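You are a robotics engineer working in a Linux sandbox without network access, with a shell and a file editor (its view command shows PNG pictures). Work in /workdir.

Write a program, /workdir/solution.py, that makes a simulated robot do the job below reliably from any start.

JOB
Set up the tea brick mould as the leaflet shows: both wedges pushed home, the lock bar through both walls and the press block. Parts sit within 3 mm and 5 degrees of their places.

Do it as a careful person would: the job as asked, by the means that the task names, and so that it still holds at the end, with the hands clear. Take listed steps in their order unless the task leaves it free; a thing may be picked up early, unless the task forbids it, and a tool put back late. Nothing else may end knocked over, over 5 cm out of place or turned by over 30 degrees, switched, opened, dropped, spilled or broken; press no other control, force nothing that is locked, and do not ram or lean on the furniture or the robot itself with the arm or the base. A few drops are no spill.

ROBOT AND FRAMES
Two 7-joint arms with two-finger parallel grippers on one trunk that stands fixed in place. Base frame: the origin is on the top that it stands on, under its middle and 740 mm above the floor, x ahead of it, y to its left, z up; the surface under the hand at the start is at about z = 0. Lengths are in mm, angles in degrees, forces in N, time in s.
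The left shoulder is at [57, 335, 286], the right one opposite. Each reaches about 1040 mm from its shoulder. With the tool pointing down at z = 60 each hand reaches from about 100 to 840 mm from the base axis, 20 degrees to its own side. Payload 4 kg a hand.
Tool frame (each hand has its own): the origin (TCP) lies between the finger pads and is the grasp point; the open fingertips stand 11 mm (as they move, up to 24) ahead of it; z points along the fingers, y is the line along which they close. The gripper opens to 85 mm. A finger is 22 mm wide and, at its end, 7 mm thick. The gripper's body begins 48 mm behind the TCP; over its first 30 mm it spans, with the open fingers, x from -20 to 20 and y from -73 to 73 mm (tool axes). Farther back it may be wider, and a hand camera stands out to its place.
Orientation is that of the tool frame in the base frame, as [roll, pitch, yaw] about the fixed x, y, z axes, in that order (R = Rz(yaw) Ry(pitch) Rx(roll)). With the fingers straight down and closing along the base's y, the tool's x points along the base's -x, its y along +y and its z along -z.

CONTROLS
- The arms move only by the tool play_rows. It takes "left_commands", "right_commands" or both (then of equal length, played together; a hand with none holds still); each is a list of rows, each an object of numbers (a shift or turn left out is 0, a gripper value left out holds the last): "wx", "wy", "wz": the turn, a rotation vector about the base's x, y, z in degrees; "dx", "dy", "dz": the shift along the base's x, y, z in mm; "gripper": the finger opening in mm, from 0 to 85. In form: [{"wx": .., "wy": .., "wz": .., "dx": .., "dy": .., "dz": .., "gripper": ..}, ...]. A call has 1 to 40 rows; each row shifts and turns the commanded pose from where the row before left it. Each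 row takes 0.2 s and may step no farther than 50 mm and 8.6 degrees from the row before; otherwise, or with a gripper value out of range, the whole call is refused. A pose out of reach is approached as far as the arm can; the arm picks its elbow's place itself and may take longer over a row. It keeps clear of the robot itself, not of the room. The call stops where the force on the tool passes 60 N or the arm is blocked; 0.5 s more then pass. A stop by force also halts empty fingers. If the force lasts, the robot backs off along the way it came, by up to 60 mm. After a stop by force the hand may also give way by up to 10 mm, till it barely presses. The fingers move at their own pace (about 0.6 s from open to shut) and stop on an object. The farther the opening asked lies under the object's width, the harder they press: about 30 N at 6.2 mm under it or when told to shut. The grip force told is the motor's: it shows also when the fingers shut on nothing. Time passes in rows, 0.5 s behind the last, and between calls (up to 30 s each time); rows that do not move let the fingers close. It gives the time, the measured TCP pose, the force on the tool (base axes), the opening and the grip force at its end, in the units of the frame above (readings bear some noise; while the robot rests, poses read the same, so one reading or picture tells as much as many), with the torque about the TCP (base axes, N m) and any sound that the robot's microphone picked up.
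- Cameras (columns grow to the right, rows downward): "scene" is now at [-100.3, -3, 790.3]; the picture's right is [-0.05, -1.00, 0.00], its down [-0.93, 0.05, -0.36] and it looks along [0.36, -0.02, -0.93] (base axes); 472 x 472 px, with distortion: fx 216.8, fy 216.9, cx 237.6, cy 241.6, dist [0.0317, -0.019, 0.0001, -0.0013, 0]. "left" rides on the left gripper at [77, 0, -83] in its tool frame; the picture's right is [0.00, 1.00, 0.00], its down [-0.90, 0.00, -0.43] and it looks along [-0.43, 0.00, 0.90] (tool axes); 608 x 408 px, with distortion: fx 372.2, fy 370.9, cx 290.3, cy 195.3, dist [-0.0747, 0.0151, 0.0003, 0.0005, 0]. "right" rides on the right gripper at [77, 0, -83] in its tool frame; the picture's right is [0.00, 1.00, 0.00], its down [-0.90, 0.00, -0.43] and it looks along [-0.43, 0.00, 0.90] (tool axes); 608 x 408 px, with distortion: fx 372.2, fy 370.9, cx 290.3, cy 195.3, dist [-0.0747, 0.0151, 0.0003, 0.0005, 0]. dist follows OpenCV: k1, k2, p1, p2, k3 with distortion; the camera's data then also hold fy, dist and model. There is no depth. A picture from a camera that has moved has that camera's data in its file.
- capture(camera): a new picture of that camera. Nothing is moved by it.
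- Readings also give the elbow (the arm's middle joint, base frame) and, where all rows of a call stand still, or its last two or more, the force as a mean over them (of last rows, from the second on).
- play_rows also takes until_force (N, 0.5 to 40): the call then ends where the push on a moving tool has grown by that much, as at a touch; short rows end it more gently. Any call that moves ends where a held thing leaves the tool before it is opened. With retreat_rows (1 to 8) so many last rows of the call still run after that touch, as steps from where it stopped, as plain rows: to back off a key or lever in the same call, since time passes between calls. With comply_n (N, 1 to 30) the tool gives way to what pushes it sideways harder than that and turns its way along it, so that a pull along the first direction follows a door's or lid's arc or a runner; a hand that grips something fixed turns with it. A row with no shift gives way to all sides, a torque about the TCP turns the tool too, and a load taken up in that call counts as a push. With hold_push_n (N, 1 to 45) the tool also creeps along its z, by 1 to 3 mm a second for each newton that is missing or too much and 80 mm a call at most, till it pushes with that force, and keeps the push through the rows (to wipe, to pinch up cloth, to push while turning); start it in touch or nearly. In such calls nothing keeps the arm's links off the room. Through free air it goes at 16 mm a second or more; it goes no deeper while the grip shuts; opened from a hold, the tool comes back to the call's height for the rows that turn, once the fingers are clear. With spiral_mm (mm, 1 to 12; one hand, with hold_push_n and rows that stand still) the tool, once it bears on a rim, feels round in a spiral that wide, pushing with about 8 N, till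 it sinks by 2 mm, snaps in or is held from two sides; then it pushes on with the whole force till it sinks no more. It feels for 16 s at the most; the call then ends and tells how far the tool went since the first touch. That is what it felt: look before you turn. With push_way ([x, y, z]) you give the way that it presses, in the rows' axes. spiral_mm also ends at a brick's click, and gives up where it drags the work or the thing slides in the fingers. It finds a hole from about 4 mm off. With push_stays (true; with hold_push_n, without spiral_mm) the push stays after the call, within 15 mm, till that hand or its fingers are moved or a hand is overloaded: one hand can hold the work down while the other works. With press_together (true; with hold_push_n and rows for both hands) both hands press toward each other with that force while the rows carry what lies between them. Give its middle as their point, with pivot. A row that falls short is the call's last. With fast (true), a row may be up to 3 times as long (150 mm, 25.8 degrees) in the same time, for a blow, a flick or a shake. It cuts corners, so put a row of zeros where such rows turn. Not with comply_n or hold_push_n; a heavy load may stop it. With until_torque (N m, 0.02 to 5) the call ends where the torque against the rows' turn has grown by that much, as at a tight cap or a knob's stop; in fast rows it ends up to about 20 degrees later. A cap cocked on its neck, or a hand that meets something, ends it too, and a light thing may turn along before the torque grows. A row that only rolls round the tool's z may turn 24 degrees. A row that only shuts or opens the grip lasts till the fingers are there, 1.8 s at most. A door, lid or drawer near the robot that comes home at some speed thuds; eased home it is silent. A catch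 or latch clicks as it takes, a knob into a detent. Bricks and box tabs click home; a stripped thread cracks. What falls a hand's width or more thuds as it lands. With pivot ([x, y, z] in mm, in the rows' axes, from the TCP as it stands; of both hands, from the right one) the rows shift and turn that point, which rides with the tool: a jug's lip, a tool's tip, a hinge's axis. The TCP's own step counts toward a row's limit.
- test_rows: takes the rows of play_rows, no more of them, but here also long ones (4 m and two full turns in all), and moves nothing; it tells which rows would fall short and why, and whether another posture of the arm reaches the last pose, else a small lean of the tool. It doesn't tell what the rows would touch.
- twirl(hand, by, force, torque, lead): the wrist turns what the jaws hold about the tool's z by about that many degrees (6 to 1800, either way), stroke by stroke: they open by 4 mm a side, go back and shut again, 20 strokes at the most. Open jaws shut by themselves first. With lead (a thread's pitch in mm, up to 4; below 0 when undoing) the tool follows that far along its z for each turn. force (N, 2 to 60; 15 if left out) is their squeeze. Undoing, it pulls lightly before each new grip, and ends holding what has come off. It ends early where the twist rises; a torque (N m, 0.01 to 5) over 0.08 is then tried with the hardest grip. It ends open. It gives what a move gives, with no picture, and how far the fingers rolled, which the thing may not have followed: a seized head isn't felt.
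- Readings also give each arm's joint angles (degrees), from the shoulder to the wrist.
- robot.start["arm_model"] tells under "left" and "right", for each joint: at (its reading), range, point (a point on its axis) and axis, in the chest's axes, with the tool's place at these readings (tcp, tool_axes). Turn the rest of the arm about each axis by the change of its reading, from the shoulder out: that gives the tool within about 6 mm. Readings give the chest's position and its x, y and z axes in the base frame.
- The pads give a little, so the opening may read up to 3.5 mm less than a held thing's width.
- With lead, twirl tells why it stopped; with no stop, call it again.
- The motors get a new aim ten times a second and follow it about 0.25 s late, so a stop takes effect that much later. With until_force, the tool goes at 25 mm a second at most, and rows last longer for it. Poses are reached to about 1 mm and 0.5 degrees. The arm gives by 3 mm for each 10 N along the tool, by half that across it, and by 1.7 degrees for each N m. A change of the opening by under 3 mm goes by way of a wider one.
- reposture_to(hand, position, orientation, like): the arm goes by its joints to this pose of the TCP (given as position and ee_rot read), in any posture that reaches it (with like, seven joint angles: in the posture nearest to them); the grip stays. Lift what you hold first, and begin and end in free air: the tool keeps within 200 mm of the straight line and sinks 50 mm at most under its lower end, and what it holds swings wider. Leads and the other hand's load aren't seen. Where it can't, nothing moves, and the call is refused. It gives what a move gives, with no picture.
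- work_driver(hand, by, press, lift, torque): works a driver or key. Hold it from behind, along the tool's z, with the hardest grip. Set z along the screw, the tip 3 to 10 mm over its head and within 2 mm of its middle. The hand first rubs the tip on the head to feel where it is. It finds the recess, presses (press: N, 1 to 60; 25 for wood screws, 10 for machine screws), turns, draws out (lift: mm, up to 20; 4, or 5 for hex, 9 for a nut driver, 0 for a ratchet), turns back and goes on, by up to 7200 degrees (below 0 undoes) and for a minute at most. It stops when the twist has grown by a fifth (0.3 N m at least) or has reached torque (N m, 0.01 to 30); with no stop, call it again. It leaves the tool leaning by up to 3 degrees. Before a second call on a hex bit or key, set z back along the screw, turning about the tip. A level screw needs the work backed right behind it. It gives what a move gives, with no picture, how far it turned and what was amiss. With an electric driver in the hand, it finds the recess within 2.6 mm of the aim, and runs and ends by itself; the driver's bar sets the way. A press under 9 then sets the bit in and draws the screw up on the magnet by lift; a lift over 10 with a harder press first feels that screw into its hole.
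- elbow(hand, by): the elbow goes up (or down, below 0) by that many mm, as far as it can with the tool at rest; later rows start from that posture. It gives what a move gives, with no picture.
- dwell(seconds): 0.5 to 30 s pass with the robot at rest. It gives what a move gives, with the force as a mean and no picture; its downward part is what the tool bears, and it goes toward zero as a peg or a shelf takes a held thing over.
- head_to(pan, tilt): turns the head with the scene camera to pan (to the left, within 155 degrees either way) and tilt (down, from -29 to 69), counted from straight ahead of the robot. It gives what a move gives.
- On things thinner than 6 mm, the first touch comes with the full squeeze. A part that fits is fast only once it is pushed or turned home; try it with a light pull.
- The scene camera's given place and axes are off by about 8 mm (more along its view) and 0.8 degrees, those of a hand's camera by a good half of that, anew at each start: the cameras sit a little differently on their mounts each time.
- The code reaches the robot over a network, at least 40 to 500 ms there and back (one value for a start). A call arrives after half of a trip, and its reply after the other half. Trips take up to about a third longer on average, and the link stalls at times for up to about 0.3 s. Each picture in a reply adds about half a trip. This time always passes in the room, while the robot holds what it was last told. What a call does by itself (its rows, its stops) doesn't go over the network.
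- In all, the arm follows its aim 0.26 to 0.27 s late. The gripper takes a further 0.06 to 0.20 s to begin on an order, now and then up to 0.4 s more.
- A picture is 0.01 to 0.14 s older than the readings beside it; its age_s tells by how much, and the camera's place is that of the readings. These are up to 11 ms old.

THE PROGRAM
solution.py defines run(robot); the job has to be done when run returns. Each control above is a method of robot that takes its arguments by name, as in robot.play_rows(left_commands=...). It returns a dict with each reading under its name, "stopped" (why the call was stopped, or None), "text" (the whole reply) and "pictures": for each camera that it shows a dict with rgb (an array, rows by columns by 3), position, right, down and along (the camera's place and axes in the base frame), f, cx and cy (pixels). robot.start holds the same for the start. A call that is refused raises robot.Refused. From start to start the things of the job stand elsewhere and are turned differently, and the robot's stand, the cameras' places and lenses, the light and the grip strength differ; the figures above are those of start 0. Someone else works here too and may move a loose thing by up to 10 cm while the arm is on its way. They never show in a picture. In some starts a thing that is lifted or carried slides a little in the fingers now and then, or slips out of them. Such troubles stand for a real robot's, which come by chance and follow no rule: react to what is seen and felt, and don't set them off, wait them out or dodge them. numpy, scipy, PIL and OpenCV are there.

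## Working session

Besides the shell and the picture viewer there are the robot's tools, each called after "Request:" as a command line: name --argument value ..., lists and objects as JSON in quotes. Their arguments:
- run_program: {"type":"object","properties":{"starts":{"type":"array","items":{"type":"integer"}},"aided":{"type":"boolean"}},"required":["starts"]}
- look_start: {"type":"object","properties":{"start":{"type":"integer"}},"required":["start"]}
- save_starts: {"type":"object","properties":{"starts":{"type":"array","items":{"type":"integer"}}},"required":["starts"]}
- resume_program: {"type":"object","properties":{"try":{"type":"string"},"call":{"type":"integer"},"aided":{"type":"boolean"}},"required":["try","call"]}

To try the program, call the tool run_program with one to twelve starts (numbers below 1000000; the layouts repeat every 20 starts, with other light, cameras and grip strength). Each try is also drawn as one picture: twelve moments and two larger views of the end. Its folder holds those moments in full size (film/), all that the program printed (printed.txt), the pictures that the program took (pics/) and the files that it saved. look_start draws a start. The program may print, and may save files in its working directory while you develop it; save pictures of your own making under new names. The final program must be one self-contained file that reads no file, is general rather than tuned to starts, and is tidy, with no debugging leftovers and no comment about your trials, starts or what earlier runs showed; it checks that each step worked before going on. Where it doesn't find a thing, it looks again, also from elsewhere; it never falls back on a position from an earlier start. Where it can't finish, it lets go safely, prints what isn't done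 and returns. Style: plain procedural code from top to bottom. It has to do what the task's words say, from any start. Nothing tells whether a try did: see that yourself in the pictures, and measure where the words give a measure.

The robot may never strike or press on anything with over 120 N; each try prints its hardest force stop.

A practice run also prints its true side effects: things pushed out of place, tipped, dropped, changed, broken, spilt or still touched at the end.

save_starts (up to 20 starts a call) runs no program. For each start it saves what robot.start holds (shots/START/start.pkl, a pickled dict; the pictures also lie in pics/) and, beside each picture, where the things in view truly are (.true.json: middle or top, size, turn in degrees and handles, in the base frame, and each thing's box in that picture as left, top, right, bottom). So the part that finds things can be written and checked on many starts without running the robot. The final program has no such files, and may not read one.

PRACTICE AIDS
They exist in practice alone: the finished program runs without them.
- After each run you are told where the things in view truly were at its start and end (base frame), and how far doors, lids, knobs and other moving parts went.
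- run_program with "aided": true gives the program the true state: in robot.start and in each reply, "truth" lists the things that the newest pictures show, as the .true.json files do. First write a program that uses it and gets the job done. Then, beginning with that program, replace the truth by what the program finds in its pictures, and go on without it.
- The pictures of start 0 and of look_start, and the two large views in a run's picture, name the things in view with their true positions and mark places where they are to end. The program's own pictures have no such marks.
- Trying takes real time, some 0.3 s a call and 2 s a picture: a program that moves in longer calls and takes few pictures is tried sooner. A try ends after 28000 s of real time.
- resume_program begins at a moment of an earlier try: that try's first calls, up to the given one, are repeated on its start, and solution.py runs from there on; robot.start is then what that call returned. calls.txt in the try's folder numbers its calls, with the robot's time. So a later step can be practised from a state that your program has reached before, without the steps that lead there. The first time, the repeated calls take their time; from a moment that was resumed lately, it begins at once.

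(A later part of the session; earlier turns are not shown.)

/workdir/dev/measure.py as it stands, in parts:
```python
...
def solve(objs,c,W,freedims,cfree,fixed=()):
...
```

```bash
mkdir -p /workdir/src && cd /workdir && cat > src/a_shapes.py <<'E'
"""Set up the tea brick mould: plate, long walls, short walls, wedges, press block, lock bar.

Poses are 4x4 matrices, lengths are in mm and angles in degrees. Each thing is a dict with its
kind and its pose; a part's own frame has x along its length and the origin under its middle.
"""
import itertools

import cv2
import numpy as np
from numpy.linalg import inv, norm
from scipy.spatial import ConvexHull
from scipy.spatial.transform import Rotation

HANDS = ('left', 'right')
TABLE = -0.2
SHAPES = {}
STATE = {}


class Setback(Exception):
    """A step did not work out, and may be tried again."""


# ---------------------------------------------------------------- poses

def frame(x=0, y=0, z=0, yaw=0, pitch=0, roll=0):
    pose = np.eye(4)
    pose[:3, :3] = Rotation.from_euler('xyz', [roll, pitch, yaw], degrees=True).as_matrix()
    pose[:3, 3] = x, y, z
    return pose


def moved(pose, shift, turn=(0, 0, 0)):
    """The pose shifted, and turned about its own origin, along the base's axes."""
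    out = pose.copy()
    out[:3, :3] = Rotation.from_rotvec(turn, degrees=True).as_matrix() @ pose[:3, :3]
    out[:3, 3] += shift
    return out


def raised(pose, height):
    out = pose.copy()
    out[2, 3] += height
    return out


def difference(start, end):
    """The shift and the turn (a rotation vector) that take one pose to another."""
    turn = Rotation.from_matrix(end[:3, :3] @ start[:3, :3].T).as_rotvec(degrees=True)
    return end[:3, 3] - start[:3, 3], turn


def apply(pose, points):
    return points @ pose[:3, :3].T + pose[:3, 3]


def unit(vectors):
    return vectors / np.maximum(norm(vectors, axis=-1, keepdims=True), 1e-9)


def wrap(angle):
    return (angle + 180) % 360 - 180


# ---------------------------------------------------------------- shapes

def box(x0, x1, y0, y1, z0, z1):
    return np.array(list(itertools.product((x0, x1), (y0, y1), (z0, z1))), float)


def mirrored(axis, solids):
    return solids + [solid * np.where(np.arange(3) == axis, -1, 1) for solid in solids]


def part_solids():
    """Each kind of part as a list of convex solids with eight corners."""
    lug = box(-20.9, 20.9, 57, 68, 17.6, 37.8)
    lug[[0, 4], 1] = 54.7
    bed_ends = mirrored(0, [box(65.8, 85.1, 26.4, 42.6, 9.5, 17.6), box(20.9, 27.3, 43.2, 68, 17.6, 37.8)])
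    bed_side = [box(-85.1, 85.1, 21, 26.4, 9.5, 17.6), box(-85.1, 85.1, 42.6, 70.1, 9.5, 17.6), lug]
    wedge = box(-19.9, 19.9, -8.05, 8.05, 0, 37.8)
    wedge[[2, 6], 1] = 3.05
    bar_tip = box(59.2, 65, -4.95, 4.95, 0, 9.9)
    bar_tip[4:] = box(65, 65, -2.85, 2.85, 2.1, 7.8)[4:]
    return {
        'bed': [box(-85.1, 85.1, -70.1, 70.1, 0, 9.5), box(-36, 36, -21, 21, 9.5, 14.6)]
        + mirrored(0, [box(36, 85.1, -21, 21, 9.5, 17.6)]) + mirrored(1, bed_side + bed_ends),
        'plate': [box(-41.3, 41.3, -26.2, 26.2, 2.6, 10.65), box(-35.3, 35.3, -20.3, 20.3, 0, 2.6)],
        'long wall': [box(-6, 6, -7.4, 7.4, 0, 51.4), box(-6, 6, -7.4, 7.4, 62.9, 71.8)] + mirrored(0, [
            box(6, 41.55, -7.4, 7.4, 0, 71.8), box(41.55, 54.85, -7.4, 7.4, 0, 8.6),
            box(41.55, 54.85, -2.5, 7.4, 8.6, 71.8), box(54.85, 64.9, -7.4, 7.4, 0, 71.8)]),
        'short wall': [box(-31.3, 31.3, -5.95, 5.95, 0, 35.8)],
        'wedge': [wedge],
        'press block': [box(-41.1, 41.1, -26.2, 26.2, 0, 13.5), box(-6, 6, -6.85, 6.85, 13.5, 21),
                        box(-6, 6, -6.85, 6.85, 33.2, 61.8)] + mirrored(0, [box(6, 53.9, -6.85, 6.85, 13.5, 61.8)]),
        'lock bar': [box(-59.2, 59.2, -4.95, 4.95, 0, 9.9)] + mirrored(0, [bar_tip])}


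def face_planes(solids):
    """Outward normal and offset of the six faces of each solid."""
    corners = np.array(solids)[:, [(0, 1, 3, 2), (4, 6, 7, 5), (0, 4, 5, 1), (2, 3, 7, 6), (0, 2, 6, 4), (1, 5, 7, 3)]]
    middles = corners.mean(2)
    normals = unit(np.cross(corners[:, :, 2] - corners[:, :, 0], corners[:, :, 3] - corners[:, :, 1]))
    normals *= np.sign((normals * (middles - middles.mean(1, keepdims=True))).sum(2))[..., None]
    return normals, (normals * middles).sum(2)


def edge_samples(solids, spacing):
    """Points along the real edges of a shape: position, direction and the way out into the air."""
    normals, offsets = face_planes(solids)
    angles = (np.arange(16) + 0.5) * np.pi / 8
    samples = {}
    for solid, a, bit in itertools.product(solids, range(8), (1, 2, 4)):
        if a & bit:
            continue
        span = solid[a | bit] - solid[a]
        way = unit(span)
        side = unit(np.cross(way, np.eye(3)[np.argmin(abs(way))]))
        ring = np.outer(np.cos(angles), side) + np.outer(np.sin(angles), np.cross(way, side))
        count = max(1, round(norm(span) / spacing))
        for point in solid[a] + np.outer((np.arange(count) + 0.5) / count, span):
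            inside = ((normals @ (point + 0.2 * ring).T) <= offsets[..., None]).all(1).any(0)
            if inside.sum() % 8:
                samples[tuple(np.round(point))] = point, way, unit(ring[~inside].sum(0))
    return np.array(list(samples.values())).transpose(1, 0, 2)


def surface_points(solids, spacing):
    points = []
    for solid in solids:
        steps = [np.linspace(0, 1, int(norm(solid[bit] - solid[0]) / spacing) + 2) for bit in (4, 2, 1)]
        grid = np.stack(np.meshgrid(*steps), -1).reshape(-1, 1, 3)
        grid = grid[((grid == 0) | (grid == 1)).any((1, 2))]
        points.append(np.where(box(0, 1, 0, 1, 0, 1), grid, 1 - grid).prod(2) @ solid)
    return np.vstack(points)


def resting_poses(corners, weight_centre):
    """The ways in which a shape can rest on the table, upright first."""
    rests = []
    for plane in sorted(ConvexHull(corners).equations, key=lambda plane: plane[2]):
        if all(plane[:3] @ rest[2, :3] > -0.99 for rest in rests):
            rest = np.eye(4)
            rest[:3, :3] = Rotation.align_vectors([[0, 0, -1]], [plane[:3]])[0].as_matrix()
            rest[:3, 3] = *-(rest[:2, :3] @ weight_centre), TABLE - plane[3]
            lying = apply(rest, corners)
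            footprint = cv2.convexHull(lying[lying[:, 2] < TABLE + 0.1, :2].astype(np.float32))
            if cv2.pointPolygonTest(footprint, (0, 0), True) > 2:
                rests.append(rest)
    return rests


def build_shapes():
    for kind, solids in part_solids().items():
        corners = np.vstack(solids)
        volumes = [np.ptp(solid, axis=0).prod() for solid in solids]
        centre = np.average([solid.mean(0) for solid in solids], axis=0, weights=volumes)
        SHAPES[kind] = dict(solids=solids, corners=corners, centre=centre, planes=face_planes(solids),
                            edges=edge_samples(solids, 3 if kind == 'bed' else 2),
                            surface=surface_points(solids, 6), rests=resting_poses(corners, centre))


def centre_of(thing):
    return apply(thing['pose'], SHAPES[thing['kind']]['centre'])


def finger_reach(opening):
    """How far the fingertips stand ahead of the TCP."""
    return np.sqrt(57.15 ** 2 - (opening / 2 - 5.3) ** 2) - 32.4


def hand_boxes(opening):
    """The hand as boxes in the tool frame (x, y and z ranges); each stands for itself and its mirror image in y."""
    half, tip = opening / 2, finger_reach(opening)
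    return np.array([(-11, 11, half, half + 7, tip - 38, tip),
                     (-8, 8, half, half + 13.5, tip - 38, tip - 5),
                     (-14, 14, half + 3, half + 34, tip - 55, tip - 36),
                     (-19.5, 19.5, min(half, 10), max(66, half + 33), -90, tip - 55),
                     (-20, 20, 0, 45, -80, -48),
                     (-38, 38, 0, 40, -200, -80),
                     (-46, 46, 0, 46, -350, -200),
                     (62, 100, 0, 16, -115, -80),
                     (35, 90, 0, 50, -165, -115)])


E
cat > src/b_fit.py <<'E'
# ---------------------------------------------------------------- measuring by edges

NOMINAL_MOUNT = frame(76.9, 0, -83, pitch=-25.5) @ frame(yaw=90)
ON_TABLE = (20, 20, 0.02, 0.01, 0.01, 20)


def make_view(picture, hand, tool, opening):
    rgb = np.asarray(picture['rgb'], np.float32)
    smooth = cv2.GaussianBlur(rgb, (0, 0), 0.7)
    grain = np.median(norm(smooth[:, 1:] - smooth[:, :-1], axis=2))
    return dict(hand=hand, tool=tool, opening=opening, image=smooth, faint=max(2.0, 1.6 * grain),
                focal=np.array([picture['f'], picture['fy']]), middle=np.array([picture['cx'], picture['cy']]),
                distortion=np.array(picture['dist'], float))


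def camera_of(view):
    return view['tool'] @ STATE['mount'][view['hand']]


def project(view, points):
    """Pixel positions of points of the base frame; far outside the picture for those behind the camera."""
    local = apply(inv(camera_of(view)), points)
    x, y = np.clip(local[:, :2] / np.maximum(local[:, 2:], 1), -1.5, 1.5).T
    k1, k2, p1, p2, k3 = view['distortion']
    r = x * x + y * y
    radial = 1 + r * (k1 + r * (k2 + r * k3))
    bent = np.stack([x * radial + 2 * p1 * x * y + p2 * (r + 2 * x * x),
                     y * radial + 2 * p2 * x * y + p1 * (r + 2 * y * y)], 1)
    return bent * view['focal'] + view['middle']


def in_picture(view, pixels, border=5):
    return ((pixels > border) & (pixels < np.array(view['image'].shape[1::-1]) - 1 - border)).all(1)


def sample(image, pixels):
    pixels = pixels.astype(np.float32)
    return cv2.remap(image, pixels[..., 0], pixels[..., 1], cv2.INTER_CUBIC, borderMode=cv2.BORDER_REPLICATE)


def hidden(planes, pose, eye, points):
    """Which points lie behind a shape, seen from the eye."""
    normals, offsets = planes
    eye, points = apply(inv(pose), eye), apply(inv(pose), points)
    rates = normals @ (points - eye).T
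    crossings = (offsets - normals @ eye)[..., None] / np.where(abs(rates) < 1e-9, 1e-9, rates)
    enter = np.where(rates < 0, crossings, 0).max(1, initial=0)
    leave = np.where(rates < 0, 1, crossings).min(1, initial=1)
    return (enter < leave).any(0)


def behind_fingers(view, points):
    grown = hand_boxes(view['opening'])[:4] + [-1.5, 1.5, -1, 2, -1, 1.5]
    planes = face_planes(mirrored(1, [box(*limits) for limits in grown]))
    return hidden(planes, view['tool'], camera_of(view)[:3, 3], points)


def visible_edges(view, thing, others):
    """The thing's edge points that the camera can see: base position, pixel, and the pixel direction across."""
    points, ways, outs = SHAPES[thing['kind']]['edges']
    eye = camera_of(view)[:3, 3]
    lifted = apply(thing['pose'], points + 0.1 * outs)
    keep = np.flatnonzero(in_picture(view, project(view, lifted)))
    keep = keep[~behind_fingers(view, lifted[keep])]
    sight = unit(centre_of(thing) - eye)
    for other in [thing] + [other for other in others if other is not thing]:
        if norm(np.cross(centre_of(other) - eye, sight)) < 190:
            keep = keep[~hidden(SHAPES[other['kind']]['planes'], other['pose'], eye, lifted[keep])]
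    world = apply(thing['pose'], points[keep])
    pixels = project(view, world)
    along = unit(project(view, apply(thing['pose'], points[keep] + ways[keep])) - pixels)
    return world, pixels, along[:, ::-1] * [1, -1]


def nearest_edges(view, pixels, across, width):
    """Look across each expected edge for a real one: its offset in pixels, and how clear it is (0 to 1)."""
    steps = np.arange(-width - 1.5, width + 1.51, 0.5)
    lines = pixels[:, None] + steps[:, None] * across[:, None]
    along = (across[:, ::-1] * [1, -1])[:, None]
    profile = np.mean([sample(view['image'], lines + shift * along) for shift in (-1.5, 0, 1.5)], axis=0)
    slope = norm(profile[:, 2:] - profile[:, :-2], axis=2)
    before, here, after = slope[:, :-2], slope[:, 1:-1], slope[:, 2:]
    steps = steps[2:-2]
    merit = np.where((here >= before) & (here > after), np.sqrt(here) * np.exp(-0.5 * (steps / width) ** 2), 0)
    best = np.arange(len(merit)), merit.argmax(1)
    bend = np.minimum(before[best] - 2 * here[best] + after[best], -1e-6)
    offsets = steps[best[1]] + np.clip(0.25 * (before[best] - after[best]) / bend, -0.5, 0.5)
    return offsets, np.clip((here[best] / view['faint'] - 1) / 2, 0, 1) * (merit[best] > 0)


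def motion_rates(gradients, points, about):
    """How pixel offsets change with a small shift (mm) and turn (degrees) in the frame `about`."""
    turning = np.radians(np.cross(points - about[:3, 3], gradients))
    return np.hstack([gradients @ about[:3, :3], turning @ about[:3, :3]])


def small_motion(step):
    return moved(np.eye(4), step[:3], step[3:])


def fit(views, things, spread, others=(), axes=np.eye(4), widths=(8, 5, 3, 2, 1.5), calibrate=False):
    """Move the things till their edges lie on those in the pictures.

    `spread` tells how far off each may be: three shifts and three turns along `axes`.
    With `calibrate`, the mounts of the hand cameras are fitted too.
    """
    spreads = np.concatenate([spread] * len(things) + [(6, 6, 6, 1, 1, 1)] * len(HANDS))
    total = np.zeros(len(spreads))
    for width in widths:
        pivots = [moved(axes, centre_of(thing) - axes[:3, 3]) for thing in things]
        rates, offsets, weights = [np.zeros((0, len(total)))], [[]], [[]]
        for view, (index, thing) in itertools.product(views, enumerate(things)):
            world, pixels, across = visible_edges(view, thing, [*things, *others])
            if len(world) < 5:
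                continue
            offset, clear = nearest_edges(view, pixels, across, width)
            gradients = np.stack([((project(view, world + way) - pixels) * across).sum(1) for way in np.eye(3)], 1)
            rate = np.zeros((len(world), len(total) // 6, 6))
            rate[:, index] = motion_rates(gradients, world, pivots[index])
            if calibrate:
                rate[:, len(things) + HANDS.index(view['hand'])] = -motion_rates(gradients, world, camera_of(view))
            rates.append(rate.reshape(len(world), -1))
            offsets.append(offset)
            weights.append(clear)
        rates, offsets, weights = np.vstack(rates), np.concatenate(offsets), np.concatenate(weights)
        step = np.zeros(len(total))
        for scale in np.geomspace(width, max(0.4, width / 5), 6):
            trust = weights / (1 + ((offsets - rates @ step) / scale) ** 2) ** 2
            step = np.linalg.solve(rates.T * trust @ rates + np.diag(spreads ** -2.0),
                                   rates.T * trust @ offsets - total / spreads ** 2)
        total += step
        step = step.reshape(-1, 6)
        for thing, pivot, change in zip(things, pivots, step):
            thing['pose'] = pivot @ small_motion(change) @ inv(pivot) @ thing['pose']
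        for hand, change in zip(HANDS, step[len(things):]):
            STATE['mount'][hand] = STATE['mount'][hand] @ small_motion(change)


def agreement(views, thing, others=()):
    """The share of a thing's expected edges that the pictures do show."""
    shown = []
    for view in views:
        world, pixels, across = visible_edges(view, thing, others)
        if len(world):
            offset, clear = nearest_edges(view, pixels, across, 1.5)
            shown.extend(np.minimum(2 * clear, 1) * np.exp(-0.5 * (offset / 0.8) ** 2))
    return sum(shown) / (len(shown) + 5)


E
cat > dev/data.py <<'E'
import glob,pickle,sys,time
import numpy as np
np.set_printoptions(precision=2,suppress=True,linewidth=170)
for f in sorted(glob.glob('/workdir/src/*.py')): exec(compile(open(f).read(),f,'exec'))
build_shapes()
NAMES={'iron mould bed':('bed',0),'brass pattern plate':('plate',0),'long mould wall':('long wall',0),'short mould wall':('short wall',90),'dark wedge':('wedge',0),'press block':('press block',0),'steel lock bar':('lock bar',90)}
def true_things(truth):
    return [dict(kind=NAMES[t['name']][0],pose=frame(t['centre'][0],t['centre'][1],TABLE,t['yaw']+NAMES[t['name']][1])) for t in truth if t['name'] in NAMES]
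def old_view(s):
    T=np.eye(4); T[:3,3],T[:3,:3]=s['pose']
    v=make_view(s['pic'],s['hand'],T,s['opening']); v['rgb']=s['pic']['rgb']; return v
def survey_data(n):
    d=pickle.load(open(sorted(glob.glob(f'/workdir/runs/0[01][089]_start{n}/shots.pkl'))[0],'rb'))
    import json
    t=json.load(open(f'/workdir/shots/{n}/pics/000_scene.true.json'))['things']
    STATE['mount']={h:NOMINAL_MOUNT.copy() for h in HANDS}
    return [old_view(s) for s in d['shots']],true_things(t),t
def draw(view,things,k=2,flip=True):
    im=cv2.resize(np.clip(view['image'],0,255).astype(np.uint8)[:,:,::-1],None,fx=k,fy=k,interpolation=cv2.INTER_CUBIC)
    for t in things:
        w,px,ac=visible_edges(view,t,things)
        for q in px: cv2.circle(im,tuple(np.round((q*k+(k-1)/2)*16).astype(int)),12,(0,0,255),-1,cv2.LINE_AA,4)
    return im[::-1,::-1] if flip else im
def yaw_of(T): return np.degrees(np.arctan2(T[1,0],T[0,0]))
E
cat > dev/t1.py <<'E'
exec(open('/workdir/dev/data.py').read())
for k,s in SHAPES.items(): print(k,s['edges'].shape,len(s['surface']),[np.round(r[2,:3],2).tolist() for r in s['rests']])
print(NOMINAL_MOUNT)
out={}
for n in range(20):
    views,things,t=survey_data(n)
    t0=time.time(); old=[x['pose'].copy() for x in things]
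    fit(views,things,(0.4,0.4,.02,.01,.01,0.4),calibrate=True,widths=(8,8,6,5,3,2,1.5))
    print(n,round(time.time()-t0,1),[np.concatenate(difference(NOMINAL_MOUNT,STATE['mount'][h])).round(1) for h in HANDS],np.array([agreement(views,x,things) for x in things]),views[0]['faint'])
    out[n]=(dict(STATE['mount']),things)
pickle.dump(out,open('dev/survey_fit.pkl','wb'))
E
python dev/t1.py
```

```text
bed (3, 1372, 3) 4278 [[0.0, 0.0, 1.0], [0.0, 1.0, 0.0], [-1.0, 0.0, 0.0], [1.0, 0.0, 0.0], [-0.0, -1.0, 0.0], [-0.0, 0.0, -1.0]]
plate (3, 508, 3) 554 [[0.0, 0.0, 1.0], [0.0, 1.0, 0.0], [-1.0, 0.0, 0.0], [1.0, 0.0, 0.0], [-0.0, -1.0, 0.0], [-0.0, 0.0, -1.0]]
long wall (3, 810, 3) 1284 [[0.0, 0.0, 1.0], [-1.0, 0.0, 0.0], [-0.0, -1.0, 0.0], [0.0, 1.0, 0.0], [1.0, 0.0, 0.0], [-0.0, 0.0, -1.0]]
short wall (3, 220, 3) 202 [[0.0, 0.0, 1.0], [0.0, 1.0, 0.0], [-1.0, 0.0, 0.0], [1.0, 0.0, 0.0], [-0.0, -1.0, 0.0], [-0.0, 0.0, -1.0]]
wedge (3, 184, 3) 156 [[0.0, 0.0, 1.0], [-0.0, -0.99, 0.13], [0.0, 1.0, 0.0], [1.0, 0.0, 0.0], [-1.0, 0.0, 0.0], [-0.0, 0.0, -1.0]]
press block (3, 708, 3) 1012 [[0.0, 0.0, 1.0], [1.0, 0.0, 0.0], [-1.0, 0.0, 0.0], [-0.0, -0.93, -0.37], [0.0, 0.93, -0.37], [-0.0, 0.0, -1.0]]
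lock bar (3, 324, 3) 222 [[0.0, 0.0, 1.0], [1.0, 0.0, 0.0], [-0.0, -1.0, 0.0], [0.0, 1.0, 0.0], [-1.0, 0.0, 0.0], [-0.0, 0.0, -1.0]]
[[  0.    -0.9   -0.43  76.9 ]
 [  1.     0.     0.     0.  ]
 [  0.    -0.43   0.9  -83.  ]
 [  0.     0.     0.     1.  ]]
0 1.0 [array([ 3. ,  1.3, -4.8,  0. ,  0.1,  0.4]), array([ 1.4,  2.1,  3.5,  0.2, -0.4,  0.1])] [0.89 0.87 0.82 0.92 0.86 0.84 0.84 0.89 0.8  0.82] 2.0
1 1.0 [array([-2.5,  2.8,  1.9, -0. ,  0.1, -0.5]), array([-1.2, -4.4,  5. , -0.4,  0.2,  0.5])] [0.8  0.87 0.83 0.89 0.85 0.76 0.89 0.86 0.89 0.74] 2.0
2 0.8 [array([ 0.5,  2.4, -2.8, -0.6, -0.2,  0.5]), array([ 4.3,  0.7, -5.1, -0.3, -0.1,  0.3])] [0.78 0.78 0.85 0.84 0.86 0.82 0.88 0.89 0.8  0.69] 2.0
3 0.7 [array([ 5. ,  3.7, -1.9, -0.1, -0.1,  0. ]), array([-0.4, -4.6,  8.9, -0.2, -0. ,  0.1])] [0.86 0.88 0.94 0.88 0.88 0.86 0.89 0.89 0.87 0.87] 2.0
4 1.0 [array([-4.4,  0.2,  5.4,  0.1,  0.1, -0.2]), array([-0.2,  5.6,  1.8,  0.1, -0.6, -0.1])] [0.83 0.87 0.84 0.86 0.86 0.85 0.9  0.88 0.81 0.85] 2.0
5 0.8 [array([-0.5, -3.4, -7.2, -0.2,  0.1,  0.7]), array([ 3.9, -0.1, -4.3,  0.2, -0. ,  0.2])] [0.81 0.9  0.81 0.87 0.89 0.81 0.92 0.82 0.84 0.79] 2.0
6 0.8 [array([-5.8,  2.8,  9.7, -0. ,  0. ,  0.5]), array([ 1.8,  4.2, -1.2, -0.3,  0.1, -0.3])] [0.78 0.8  0.81 0.85 0.92 0.83 0.91 0.82 0.88 0.78] 2.0
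7 0.8 [array([ 2.3,  2.3, -3.4,  0.2, -0.2,  0.2]), array([ 0.6,  0.2,  4.2, -0.3, -0.1,  0.2])] [0.83 0.82 0.91 0.83 0.88 0.88 0.89 0.92 0.86 0.87] 2.0
8 0.9 [array([-1.6,  4.6, -1.8,  0.1,  0.2,  0.1]), array([ 0.7, -1.9, -6.5, -0.5,  0. ,  0.2])] [0.83 0.88 0.77 0.89 0.85 0.82 0.9  0.87 0.83 0.77] 2.0
9 0.9 [array([ 4.3,  3.1, -4.9,  0.3, -0.4, -0. ]), array([-4.4, -1.7, -1.8, -0. , -0.3,  0.2])] [0.84 0.91 0.85 0.9  0.9  0.84 0.88 0.91 0.86 0.94] 2.0
10 0.8 [array([ 5.6,  4.6, -3.7, -0.3,  0.1, -0.5]), array([ 2.8, -5.2, -3.2, -0.3,  0.2,  0.4])] [0.82 0.79 0.84 0.88 0.85 0.89 0.86 0.84 0.88 0.87] 2.0
11 0.8 [array([-2.1,  3. ,  2.6,  0.3, -0.2, -0.1]), array([ 2.8, -1.3, -0.8, -0.3,  0.2,  0.4])] [0.82 0.74 0.79 0.9  0.81 0.89 0.87 0.87 0.84 0.74] 2.0
12 0.8 [array([ 2.9,  2.8, -0.3, -0. , -0.1,  0. ]), array([ 3. ,  1.8, -0.8,  0.1,  0.3, -0.1])] [0.79 0.89 0.81 0.89 0.86 0.87 0.91 0.88 0.84 0.9 ] 2.0
13 0.8 [array([-2.3, -5. ,  4. , -0. , -0.3, -0.1]), array([ 5.3,  2.8, -1.4,  0.1,  0.5, -0.3])] [0.8  0.75 0.79 0.81 0.8  0.84 0.9  0.73 0.76 0.71] 2.0
14 0.8 [array([ 1.4, -0.3,  8.1,  0. , -0.5, -0.1]), array([ 2.5, -2. , -4.5,  0. , -0. , -0.2])] [0.82 0.87 0.85 0.78 0.93 0.85 0.87 0.84 0.89 0.84] 2.0
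15 0.8 [array([-0.4,  0.6, -0.5,  0.2, -0.3, -0.1]), array([-2.5, -1.6,  0.9, -0.3,  0.2, -0.5])] [0.81 0.87 0.86 0.9  0.89 0.82 0.84 0.82 0.82 0.89] 2.0
16 1.0 [array([ 2.6,  3.7, -1.9, -0.2,  0.4, -0.3]), array([ 2.3,  1.3, -1.3, -0. ,  0.2, -0.3])] [0.82 0.9  0.82 0.87 0.91 0.84 0.88 0.91 0.8  0.86] 2.0
17 0.9 [array([ 1. ,  0.4, -1.3, -0.2, -0.2, -0.1]), array([ 1.7, -0.5, -3. ,  0.2, -0.3, -0.1])] [0.86 0.89 0.83 0.86 0.85 0.86 0.93 0.83 0.87 0.89] 2.0
18 1.0 [array([-6.1, -0. ,  2.4, -0.2, -0.1, -0.3]), array([ 2.6,  7.7,  5.9,  0.1, -0.2,  0.2])] [0.84 0.83 0.84 0.86 0.84 0.84 0.94 0.87 0.78 0.93] 2.0
19 0.9 [array([ 2.4, -2.3, -7.9, -0.1, -0.1,  0.2]), array([11.1, -0.7, -4.7,  0.1, -0.3, -0.2])] [0.79 0.87 0.87 0.78 0.86 0.81 0.87 0.71 0.79 0.9 ] 2.0
```

```bash
cd /workdir && cat > dev/t2.py <<'E'
exec(open('/workdir/dev/data.py').read())
F=pickle.load(open('dev/survey_fit.pkl','rb'))
def sil(view,t,shape):
    m=np.zeros(shape,np.uint8)
    for s in SHAPES[t['kind']]['solids']:
        cv2.fillConvexPoly(m,cv2.convexHull(np.round(project(view,apply(t['pose'],s))*16).astype(np.int32)),1,shift=4)
    return m
C={k:[] for k in list(SHAPES)+['mat']}; rows=[]
for n in range(20):
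    views,_,t=survey_data(n); STATE['mount'],things=F[n]
    row=[]
    for v in views:
        im=v['image']; H,W=im.shape[:2]
        blue=(im[...,2]>1.2*im[...,0])&(im[...,2]>80)
        mat=np.median(im[blue],axis=0)
        if v is views[2] or v is views[3]: print(n,mat,end=' ')
        L=np.log((im+4)/(mat+4))
        ms=[sil(v,x,(H,W)) for x in things]; tot=np.sum(ms,0)
        fing=np.zeros((H,W),bool); fing[250:,:175]=1; fing[250:,400:]=1
        for x,m in zip(things,ms):
            e=(cv2.erode(m,np.ones((3,3)))>0)&(tot==1)&~fing
            if e.sum()>30:
                q=L[e]; C[x['kind']].append(q[np.random.randint(0,len(q),150)])
        e=(cv2.dilate((tot>0).astype(np.uint8),np.ones((31,31)))>0)&(cv2.dilate((tot>0).astype(np.uint8),np.ones((7,7)))==0)&~fing
        if e.any():
            q=L[e]; C['mat'].append(q[np.random.randint(0,len(q),600)])
    print()
cols={'bed':(0,0,0),'plate':(0,200,220),'long wall':(0,90,160),'short wall':(0,0,255),'wedge':(160,0,160),'press block':(0,180,0),'lock bar':(150,150,150),'mat':(255,120,0)}
img=np.full((700,1400,3),255,np.uint8)
for k in C:
    q=np.vstack(C[k]); f=np.c_[q[:,0]-q[:,2],q[:,1]-(q[:,0]+q[:,2])/2,q[:,1]]
    print(k,np.percentile(f,[2,10,50,90,98],axis=0).T.round(2).tolist())
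    for a in f[np.random.permutation(len(f))[:4000]]:
        cv2.circle(img,(int(100+a[0]*300),int(350-a[1]*900)),1,cols[k],-1); cv2.circle(img,(int(800+a[0]*300),int(200-a[2]*250)),1,cols[k],-1)
cv2.imwrite('pics/col.png',img); pickle.dump(C,open('dev/col.pkl','wb'))
E
python dev/t2.py
```

```text
0 [133.81 160.45 200.11] 0 [121.84 156.29 198.93] 
1 [137.04 159.19 186.02] 1 [107.6  144.45 180.03] 
2 [128.73 150.23 172.5 ] 2 [116.56 135.41 156.27] 
3 [130.38 157.93 186.34] 3 [134.18 159.16 189.26] 
4 [121.   148.6  176.12] 4 [104.54 125.64 147.56] 
5 [135.33 156.7  184.05] 5 [134.88 159.59 185.87] 
6 [106.71 130.93 159.37] 6 [ 95.19 120.79 146.68] 
7 [125.   147.2  170.55] 7 [ 99.92 111.69 123.64] 
8 [113.17 138.42 163.8 ] 8 [ 92.22 115.29 138.26] 
9 [112.88 135.22 160.31] 9 [119.68 139.56 164.37] 
10 [125.51 157.67 195.39] 10 [ 97.39 121.16 149.9 ] 
11 [111.52 136.78 161.71] 11 [113.62 139.78 162.97] 
12 [111.4  133.83 157.62] 12 [ 98.28 107.99 119.03] 
13 [120.5  141.37 161.69] 13 [127.65 147.69 167.19] 
14 [109.11 126.01 150.41] 14 [107.66 129.57 155.3 ] 
15 [128.59 147.53 169.06] 15 [121.85 142.06 169.4 ] 
16 [110.44 132.   154.39] 16 [120.01 140.92 166.74] 
17 [124.59 142.38 154.5 ] 17 [128.17 147.84 162.85] 
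18 [123.99 146.01 169.09] 18 [122.58 145.1  165.48] 
19 [117.12 139.44 159.65] 19 [113.34 131.23 150.37] 
bed [[-0.01, 0.15, 0.23, 0.26, 0.29], [0.02, 0.05, 0.07, 0.08, 0.1], [-1.4, -1.09, -0.46, -0.33, -0.28]]
plate [[0.62, 0.8, 0.98, 1.05, 1.09], [0.08, 0.13, 0.17, 0.18, 0.19], [-0.53, -0.18, 0.02, 0.23, 0.42]]
long wall [[0.51, 0.65, 0.77, 0.84, 0.92], [-0.03, -0.01, 0.01, 0.02, 0.03], [-1.03, -0.73, -0.13, 0.04, 0.09]]
short wall [[0.43, 0.61, 0.78, 0.84, 0.87], [-0.04, -0.02, 0.01, 0.02, 0.03], [-0.97, -0.81, -0.21, 0.03, 0.06]]
wedge [[0.08, 0.23, 0.57, 0.77, 0.84], [-0.14, -0.12, -0.09, -0.07, -0.03], [-1.39, -1.14, -0.62, -0.35, -0.03]]
press block [[0.51, 0.66, 0.79, 0.87, 0.91], [0.02, 0.05, 0.08, 0.1, 0.11], [-0.57, -0.36, -0.09, 0.26, 0.33]]
lock bar [[-0.03, 0.16, 0.28, 0.34, 0.39], [-0.03, -0.02, -0.01, 0.0, 0.02], [-0.64, -0.26, 0.3, 0.53, 0.6]]
mat [[-0.04, -0.03, -0.0, 0.03, 0.05], [-0.02, -0.01, -0.0, 0.0, 0.01], [-0.56, -0.29, -0.07, 0.04, 0.08]]
```

View /workdir/pics/col.png

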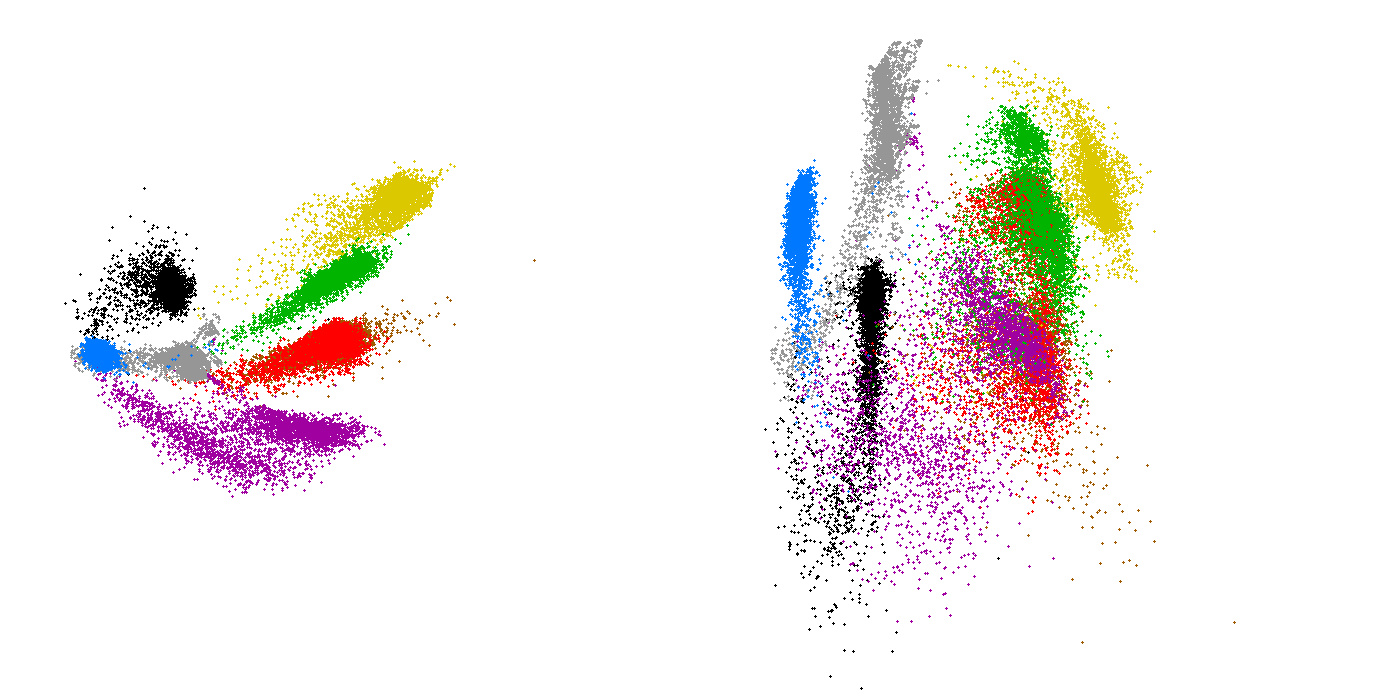

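```bash
cd /workdir && cat > src/c_find.py <<'E'
# ---------------------------------------------------------------- finding things by colour and outline

# Colour against the mat's, in logarithms: the range of red over blue, of green over both, and of brightness.
COLOURS = {'mat': ((-0.09, 0.09), (-0.03, 0.025), (-1.0, 0.22)),
           'paper': ((0.14, 0.45), (-0.05, 0.04), (0.05, 1.2)),
           'bed': ((0.05, 0.36), (0.035, 0.12), (-1.6, -0.1)),
           'plate': ((0.55, 1.25), (0.115, 0.24), (-0.7, 0.8)),
           'long wall': ((0.4, 1.0), (-0.035, 0.035), (-1.3, 0.3)),
           'short wall': ((0.4, 1.0), (-0.035, 0.035), (-1.3, 0.3)),
           'wedge': ((0.1, 0.95), (-0.17, -0.045), (-1.7, 0.3)),
           'press block': ((0.45, 1.0), (0.04, 0.115), (-0.8, 0.6)),
           'lock bar': ((0.14, 0.45), (-0.04, 0.03), (-0.4, 1.0))}
CELL = 5
FLOOR_PLAN = np.stack(np.meshgrid(np.arange(-100, 760, CELL), np.arange(-1000, 1000, CELL), [TABLE], indexing='ij'), -1)[:, :, 0]


def colour_share(view, name):
    """For each pixel, from 0 to 1, how well it has the named colour. The bluest large area is the mat."""
    if 'tones' not in view:
        red, green, blue = np.log(view['image'] + 4).transpose(2, 0, 1)
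        tones = np.stack([red - blue, green - (red + blue) / 2, green], -1)
        lit = tones[green > np.log(70)]
        mat = lit[abs(lit[:, 0] - np.percentile(lit[:, 0], 15)) < 0.06]
        view['tones'] = tones - np.median(mat, axis=0)
    low, high = np.transpose(COLOURS[name])
    beyond = np.maximum(low - view['tones'], view['tones'] - high) / (0.06, 0.015, 0.15)
    return np.clip(1 - beyond.max(2), 0, 1).astype(np.float32)


def point_at(view, pixel, height):
    """The point at that height which the camera sees at the pixel."""
    flat = cv2.undistortPoints(np.array([[(pixel - view['middle']) / view['focal']]]), np.eye(3), view['distortion'])
    camera = camera_of(view)
    sight = camera[:3, :3] @ [*flat[0, 0], 1]
    return camera[:3, 3] + sight * (height - camera[2, 3]) / sight[2]


def outline(view, thing, corner, size):
    """Masks of the thing and of a ring around it, in a window of the picture."""
    mask = np.zeros(size, np.uint8)
    pixels = project(view, apply(thing['pose'], SHAPES[thing['kind']]['corners'])) - corner
    for solid in np.round(pixels * 16).astype(np.int32).reshape(-1, 8, 2):
        cv2.fillConvexPoly(mask, cv2.convexHull(solid), 1, shift=4)
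    return mask, cv2.dilate(mask, np.ones((9, 9), np.uint8)) - mask


def guesses(view, kind, rests):
    """Rough poses at which the outline of that kind of part fits a patch of its colour."""
    shape = SHAPES[kind]
    colour = colour_share(view, kind)
    likeness = (colour + 1 - colour_share(view, 'mat')) / 2
    scale = view['focal'][0] / (camera_of(view)[2, 3] - 30)
    radius = int(scale * 1.2 * norm(shape['corners'] - shape['centre'], axis=1).max()) + 6
    slack = radius // 2
    blur = scale * 0.3 * np.ptp(shape['corners'][:, 1])
    patches = cv2.GaussianBlur(colour, (0, 0), blur) - 0.8 * cv2.GaussianBlur(colour, (0, 0), 3 * blur)
    padded = np.pad(likeness, radius + slack)
    found = []
    for _ in range(5):
        _, strength, _, (u, v) = cv2.minMaxLoc(patches)
        if strength < 0.1:
            break
        cv2.circle(patches, (u, v), slack, 0, -1)
        window = padded[v:v + 2 * (radius + slack) + 1, u:u + 2 * (radius + slack) + 1]
        for rest in rests:
            height = apply(rest, shape['centre'])[2]
            x, y, _ = point_at(view, np.array([u, v]), height)
            best = 0, 0, 0
            for yaw in range(0, 360, 8):
                thing = dict(kind=kind, pose=frame(x, y, 0, yaw) @ rest)
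                mask, ring = outline(view, thing, (u - radius, v - radius), (2 * radius + 1,) * 2)
                pattern = (mask / (mask.sum() + 1) - 0.7 * ring / (ring.sum() + 1)).astype(np.float32)
                _, score, _, shift = cv2.minMaxLoc(cv2.matchTemplate(window, pattern, cv2.TM_CCORR))
                best = max(best, (score, yaw, shift))
            if best[0] > 0.4:
                x, y, _ = point_at(view, np.add((u - slack, v - slack), best[2]), height)
                found.append((best[0], frame(x, y, 0, best[1]) @ rest))
    return found


def looks_right(views, thing):
    """How well, in its best picture, a thing has its own colour inside its outline and the mat around it."""
    best = 0
    for view in views:
        if in_picture(view, project(view, centre_of(thing)[None]))[0]:
            mask, ring = outline(view, thing, (0, 0), view['image'].shape[:2])
            own, around = colour_share(view, thing['kind'])[mask > 0], colour_share(view, 'mat')[ring > 0]
            best = max(best, min(1, own.sum() / (0.5 * len(own) + 1)) * min(1, around.sum() / (0.5 * len(around) + 1)))
    return best


def fit_either_way(views, thing, others, widths=(5, 3, 2, 1.5)):
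    """Fit a thing on the table as it is and turned end for end; keep the better, and tell how well it agrees."""
    results = []
    for turn in (0, 180) if thing['kind'] in ('long wall', 'wedge') else (0,):
        trial = dict(thing, pose=moved(thing['pose'], 0, (0, 0, turn)))
        trial['pose'][:2, 3] += (middle_of(thing) - middle_of(trial))[:2]
        fit(views, [trial], ON_TABLE, others, widths=widths)
        results.append((agreement(views, trial, others), trial['pose']))
    score, thing['pose'] = max(results, key=lambda result: result[0])
    return score


def find(views, kind, count, known, toppled=False):
    """Up to `count` things of that kind that lie free on the mat and are not among the known ones."""
    rests = SHAPES[kind]['rests'] if toppled else SHAPES[kind]['rests'][:1]
    rough = sorted((guess for view in views for guess in guesses(view, kind, rests)), key=lambda guess: -guess[0])
    candidates = []
    for _, pose in rough[:25]:
        thing = dict(kind=kind, pose=pose)
        if not any(overlaps(thing, other) for other in known):
            edges = fit_either_way(views, thing, known)
            candidates.append((edges * looks_right(views, thing), thing))
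    found = []
    for score, thing in sorted(candidates, key=lambda candidate: -candidate[0]):
        if score > 0.4 and len(found) < count and not any(overlaps(thing, other) for other in [*known, *found]):
            found.append(dict(thing, score=score))
    return found


def map_table(views):
    """Note where the mat is bare, and stand a steep ramp on the front edge of every leaflet."""
    cells = FLOOR_PLAN.reshape(-1, 3)
    bare, paper = np.zeros((2, *FLOOR_PLAN.shape[:2]), bool)
    for view in views:
        pixels = project(view, cells)
        seen = in_picture(view, pixels).reshape(bare.shape)
        pixels = pixels.reshape(*bare.shape, 2)
        bare |= seen & (sample(colour_share(view, 'mat'), pixels) > 0.6)
        paper |= seen & (sample(colour_share(view, 'paper'), pixels) > 0.6)
    paper = cv2.morphologyEx(paper.astype(np.uint8), cv2.MORPH_CLOSE, np.ones((13, 13), np.uint8))
    paper = cv2.morphologyEx(paper & ~bare, cv2.MORPH_OPEN, np.ones((7, 13), np.uint8))
    paper[FLOOR_PLAN[..., 0] < 300] = 0
    columns = np.flatnonzero(paper.any(0))[::2]
    feet = FLOOR_PLAN[paper.argmax(0)[columns], columns] - (CELL / 2, 0, 0)
    ramp = [(0.45 * height, 0, height) for height in range(0, 280, 12)]
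    STATE['leaflets'] = (feet[:, None] + ramp).reshape(-1, 3)
    STATE['bare'] = bare


E
python - <<'E'
import re
p='/workdir/src/a_shapes.py'; s=open(p).read()
s=s.replace('''def finger_reach(''','''def middle_of(thing):
    corners = SHAPES[thing['kind']]['corners']
    return apply(thing['pose'], (corners.min(0) + corners.max(0)) / 2)


def overlaps(thing, other):
    """Whether one thing reaches well into the other."""
    normals, offsets = SHAPES[other['kind']]['planes']
    points = apply(inv(other['pose']) @ thing['pose'], SHAPES[thing['kind']]['surface'])
    deep = (normals @ points.T < offsets[..., None] - 2).all(1).any()
    return deep or norm(centre_of(thing) - centre_of(other)) < 12


def finger_reach(''')
open(p,'w').write(s)
E
cat > dev/t3.py <<'E'
exec(open('/workdir/dev/data.py').read())
import cv2
cv2.setNumThreads(1)
ims=[]
for n in map(int,sys.argv[1:]):
    views,things,t=survey_data(n)
    t0=time.time(); known=[]; line=''
    for kind,c in [('bed',1),('press block',1),('long wall',2),('plate',1),('short wall',2),('wedge',2),('lock bar',1)]:
        f=find(views,kind,c+1,known); known+=f[:c]
        for x in f:
            g=min((y for y in things if y['kind']==kind),key=lambda y:norm(y['pose'][:2,3]-x['pose'][:2,3]))
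            e=norm(g['pose'][:2,3]-x['pose'][:2,3]); a=wrap(yaw_of(x['pose'])-yaw_of(g['pose']))
            if kind not in('wedge','long wall'): a=wrap(2*a)/2
            line+=f" {kind[:2]} {x['score']:.2f}"+(f"(e{e:.0f} a{a:.0f})" if e>8 or abs(a)>3 else '')
        if len(f)<c: line+=' MISSING '+kind
    map_table(views)
    L=STATE['leaflets']; L=L[L[:,2]<1]
    print(n,round(time.time()-t0),line,flush=True)
    im=np.dstack([STATE['bare']*200]*3).astype(np.uint8)
    for q in L: im[int((q[0]+100)/5),int((q[1]+1000)/5)]=(0,0,255)
    for x in t:
        if 'leaflet' in x['name']:
            T=frame(*x['centre'][:2],0,x['yaw'])
            for q in apply(T,np.array([[-210,-96,0],[210,-96,0]])): cv2.circle(im,(int((q[1]+1000)/5),int((q[0]+100)/5)),2,(0,255,0),-1)
    cv2.imwrite(f'pics/map{n}.png',im[::-1,::-1])
E
(python dev/t3.py 0 1 2 3 4 5 6 7 8 9 > /tmp/a.txt &  python dev/t3.py 10 11 12 13 14 15 16 17 18 19 > /tmp/b.txt; wait); cat /tmp/a.txt /tmp/b.txt
python - <<'E'
import cv2,numpy as np
ims=[cv2.imread(f'/workdir/pics/map{n}.png') for n in range(20)]
cv2.imwrite('/workdir/pics/maps.png',np.vstack([np.hstack(ims[i:i+4]) for i in range(0,20,4)]))
E
```

```text
0 26  be 0.72 pr 0.79 lo 0.74 lo 0.64 pl 0.72 sh 0.74 sh 0.69 we 0.81 we 0.68 lo 0.58(e167 a-21) lo 0.57
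1 25  be 0.57 pr 0.58 lo 0.53 lo 0.47(e15 a-3) pl 0.80 sh 0.65 sh 0.50(e5 a6) we 0.62(e6 a3) we 0.50 lo 0.54(e11 a1) lo 0.52(e202 a-3)
2 27  be 0.42 pr 0.77 lo 0.47(e6 a179) lo 0.46(e12 a0) pl 0.53 sh 0.64 sh 0.43(e10 a2) we 0.82 we 0.53 lo 0.53(e205 a7) lo 0.53(e115 a7)
3 19  be 0.75 pr 0.66 lo 0.79(e8 a-180) lo 0.68 pl 0.62 sh 0.82 sh 0.67 we 0.90 we 0.75(e5 a-3) we 0.51(e593 a12) lo 0.85 lo 0.71(e189 a-9)
4 25  be 0.52 pr 0.65 lo 0.68 lo 0.65 pl 0.74 sh 0.66 sh 0.59 we 0.75(e8 a-0) we 0.57 lo 0.82 lo 0.59(e161 a28)
5 26  be 0.54 pr 0.65 lo 0.65 lo 0.43(e15 a-179) pl 0.65 sh 0.57 sh 0.57 we 0.64 we 0.60(e5 a-179) we 0.41(e130 a118) lo 0.64 lo 0.57(e91 a15)
6 26  be 0.57(e8 a-0) pr 0.65(e8 a0) lo 0.62 lo 0.51(e10 a-180) pl 0.40 sh 0.75(e9 a-1) sh 0.60 we 0.58(e9 a1) we 0.51(e2 a-3) we 0.45(e10 a2) lo 0.59 lo 0.56(e12 a0)
7 24  be 0.63 pr 0.74 lo 0.70 lo 0.60 pl 0.88 sh 0.59 sh 0.57(e2 a-3) we 0.74 we 0.65 lo 0.64 lo 0.54(e170 a-5)
8 25  be 0.52 pr 0.56 lo 0.74 lo 0.66 pl 0.66 sh 0.78 sh 0.75 we 0.72 we 0.68 lo 0.56(e8 a0) lo 0.49(e984 a-24)
9 28  be 0.57 pr 0.59 lo 0.58(e3 a180) lo 0.55(e11 a-179) pl 0.62 sh 0.82 sh 0.74 we 0.68 we 0.64 lo 0.73 lo 0.46(e282 a76)
10 29  be 0.54(e10 a-0) pr 0.56 lo 0.66 lo 0.63(e12 a-180) pl 0.70(e10 a0) sh 0.80(e11 a-1) sh 0.61 we 0.70(e12 a1) we 0.53(e10 a-1) lo 0.58 lo 0.52(e243 a89)
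11 27  be 0.56 pr 0.57 lo 0.48(e9 a1) lo 0.46(e12 a179) pl 0.57 sh 0.64 sh 0.59 we 0.67 we 0.54(e4 a178) lo 0.44
12 30  be 0.60 pr 0.81 lo 0.74 lo 0.70 pl 0.73 sh 0.88 sh 0.83 we 0.74 we 0.62 lo 0.67 lo 0.61(e185 a7)
13 25  be 0.51 pr 0.55(e9 a-1) lo 0.52(e17 a1) lo 0.51(e12 a-1) pl 0.70 sh 0.74 sh 0.66 sh 0.61 we 0.62 we 0.59 lo 0.54(e10 a1) lo 0.53(e12 a1)
14 25  be 0.74 pr 0.59 lo 0.55(e8 a179) lo 0.51(e11 a179) pl 0.66 sh 0.66 sh 0.53 sh 0.44(e238 a-26) we 0.83 we 0.76 lo 0.63(e1041 a33) lo 0.61
15 25  be 0.62 pr 0.58 lo 0.69 lo 0.61(e12 a-0) pl 0.68 sh 0.74 sh 0.72 we 0.74 we 0.73 lo 0.70 lo 0.54(e735 a-17)
16 25  be 0.55 pr 0.65 lo 0.54(e10 a-1) lo 0.54(e12 a-0) pl 0.56(e9 a0) sh 0.76 sh 0.64 we 0.69 we 0.66 we 0.42(e334 a-104) lo 0.71 lo 0.49(e561 a-89)
17 25  be 0.60 pr 0.56 lo 0.66 lo 0.58(e15 a-0) pl 0.64 sh 0.82 sh 0.78 we 0.67 we 0.66 lo 0.59 lo 0.44(e688 a63)
18 25  be 0.58 pr 0.63 lo 0.67 lo 0.52(e14 a-0) pl 0.64 sh 0.66 MISSING short wall we 0.68 we 0.57 lo 0.56 lo 0.46(e354 a-83)
19 26  be 0.43 pr 0.55 lo 0.52 lo 0.50 pl 0.62 sh 0.64 sh 0.55 we 0.62 MISSING wedge lo 0.61 lo 0.50(e880 a2)
```

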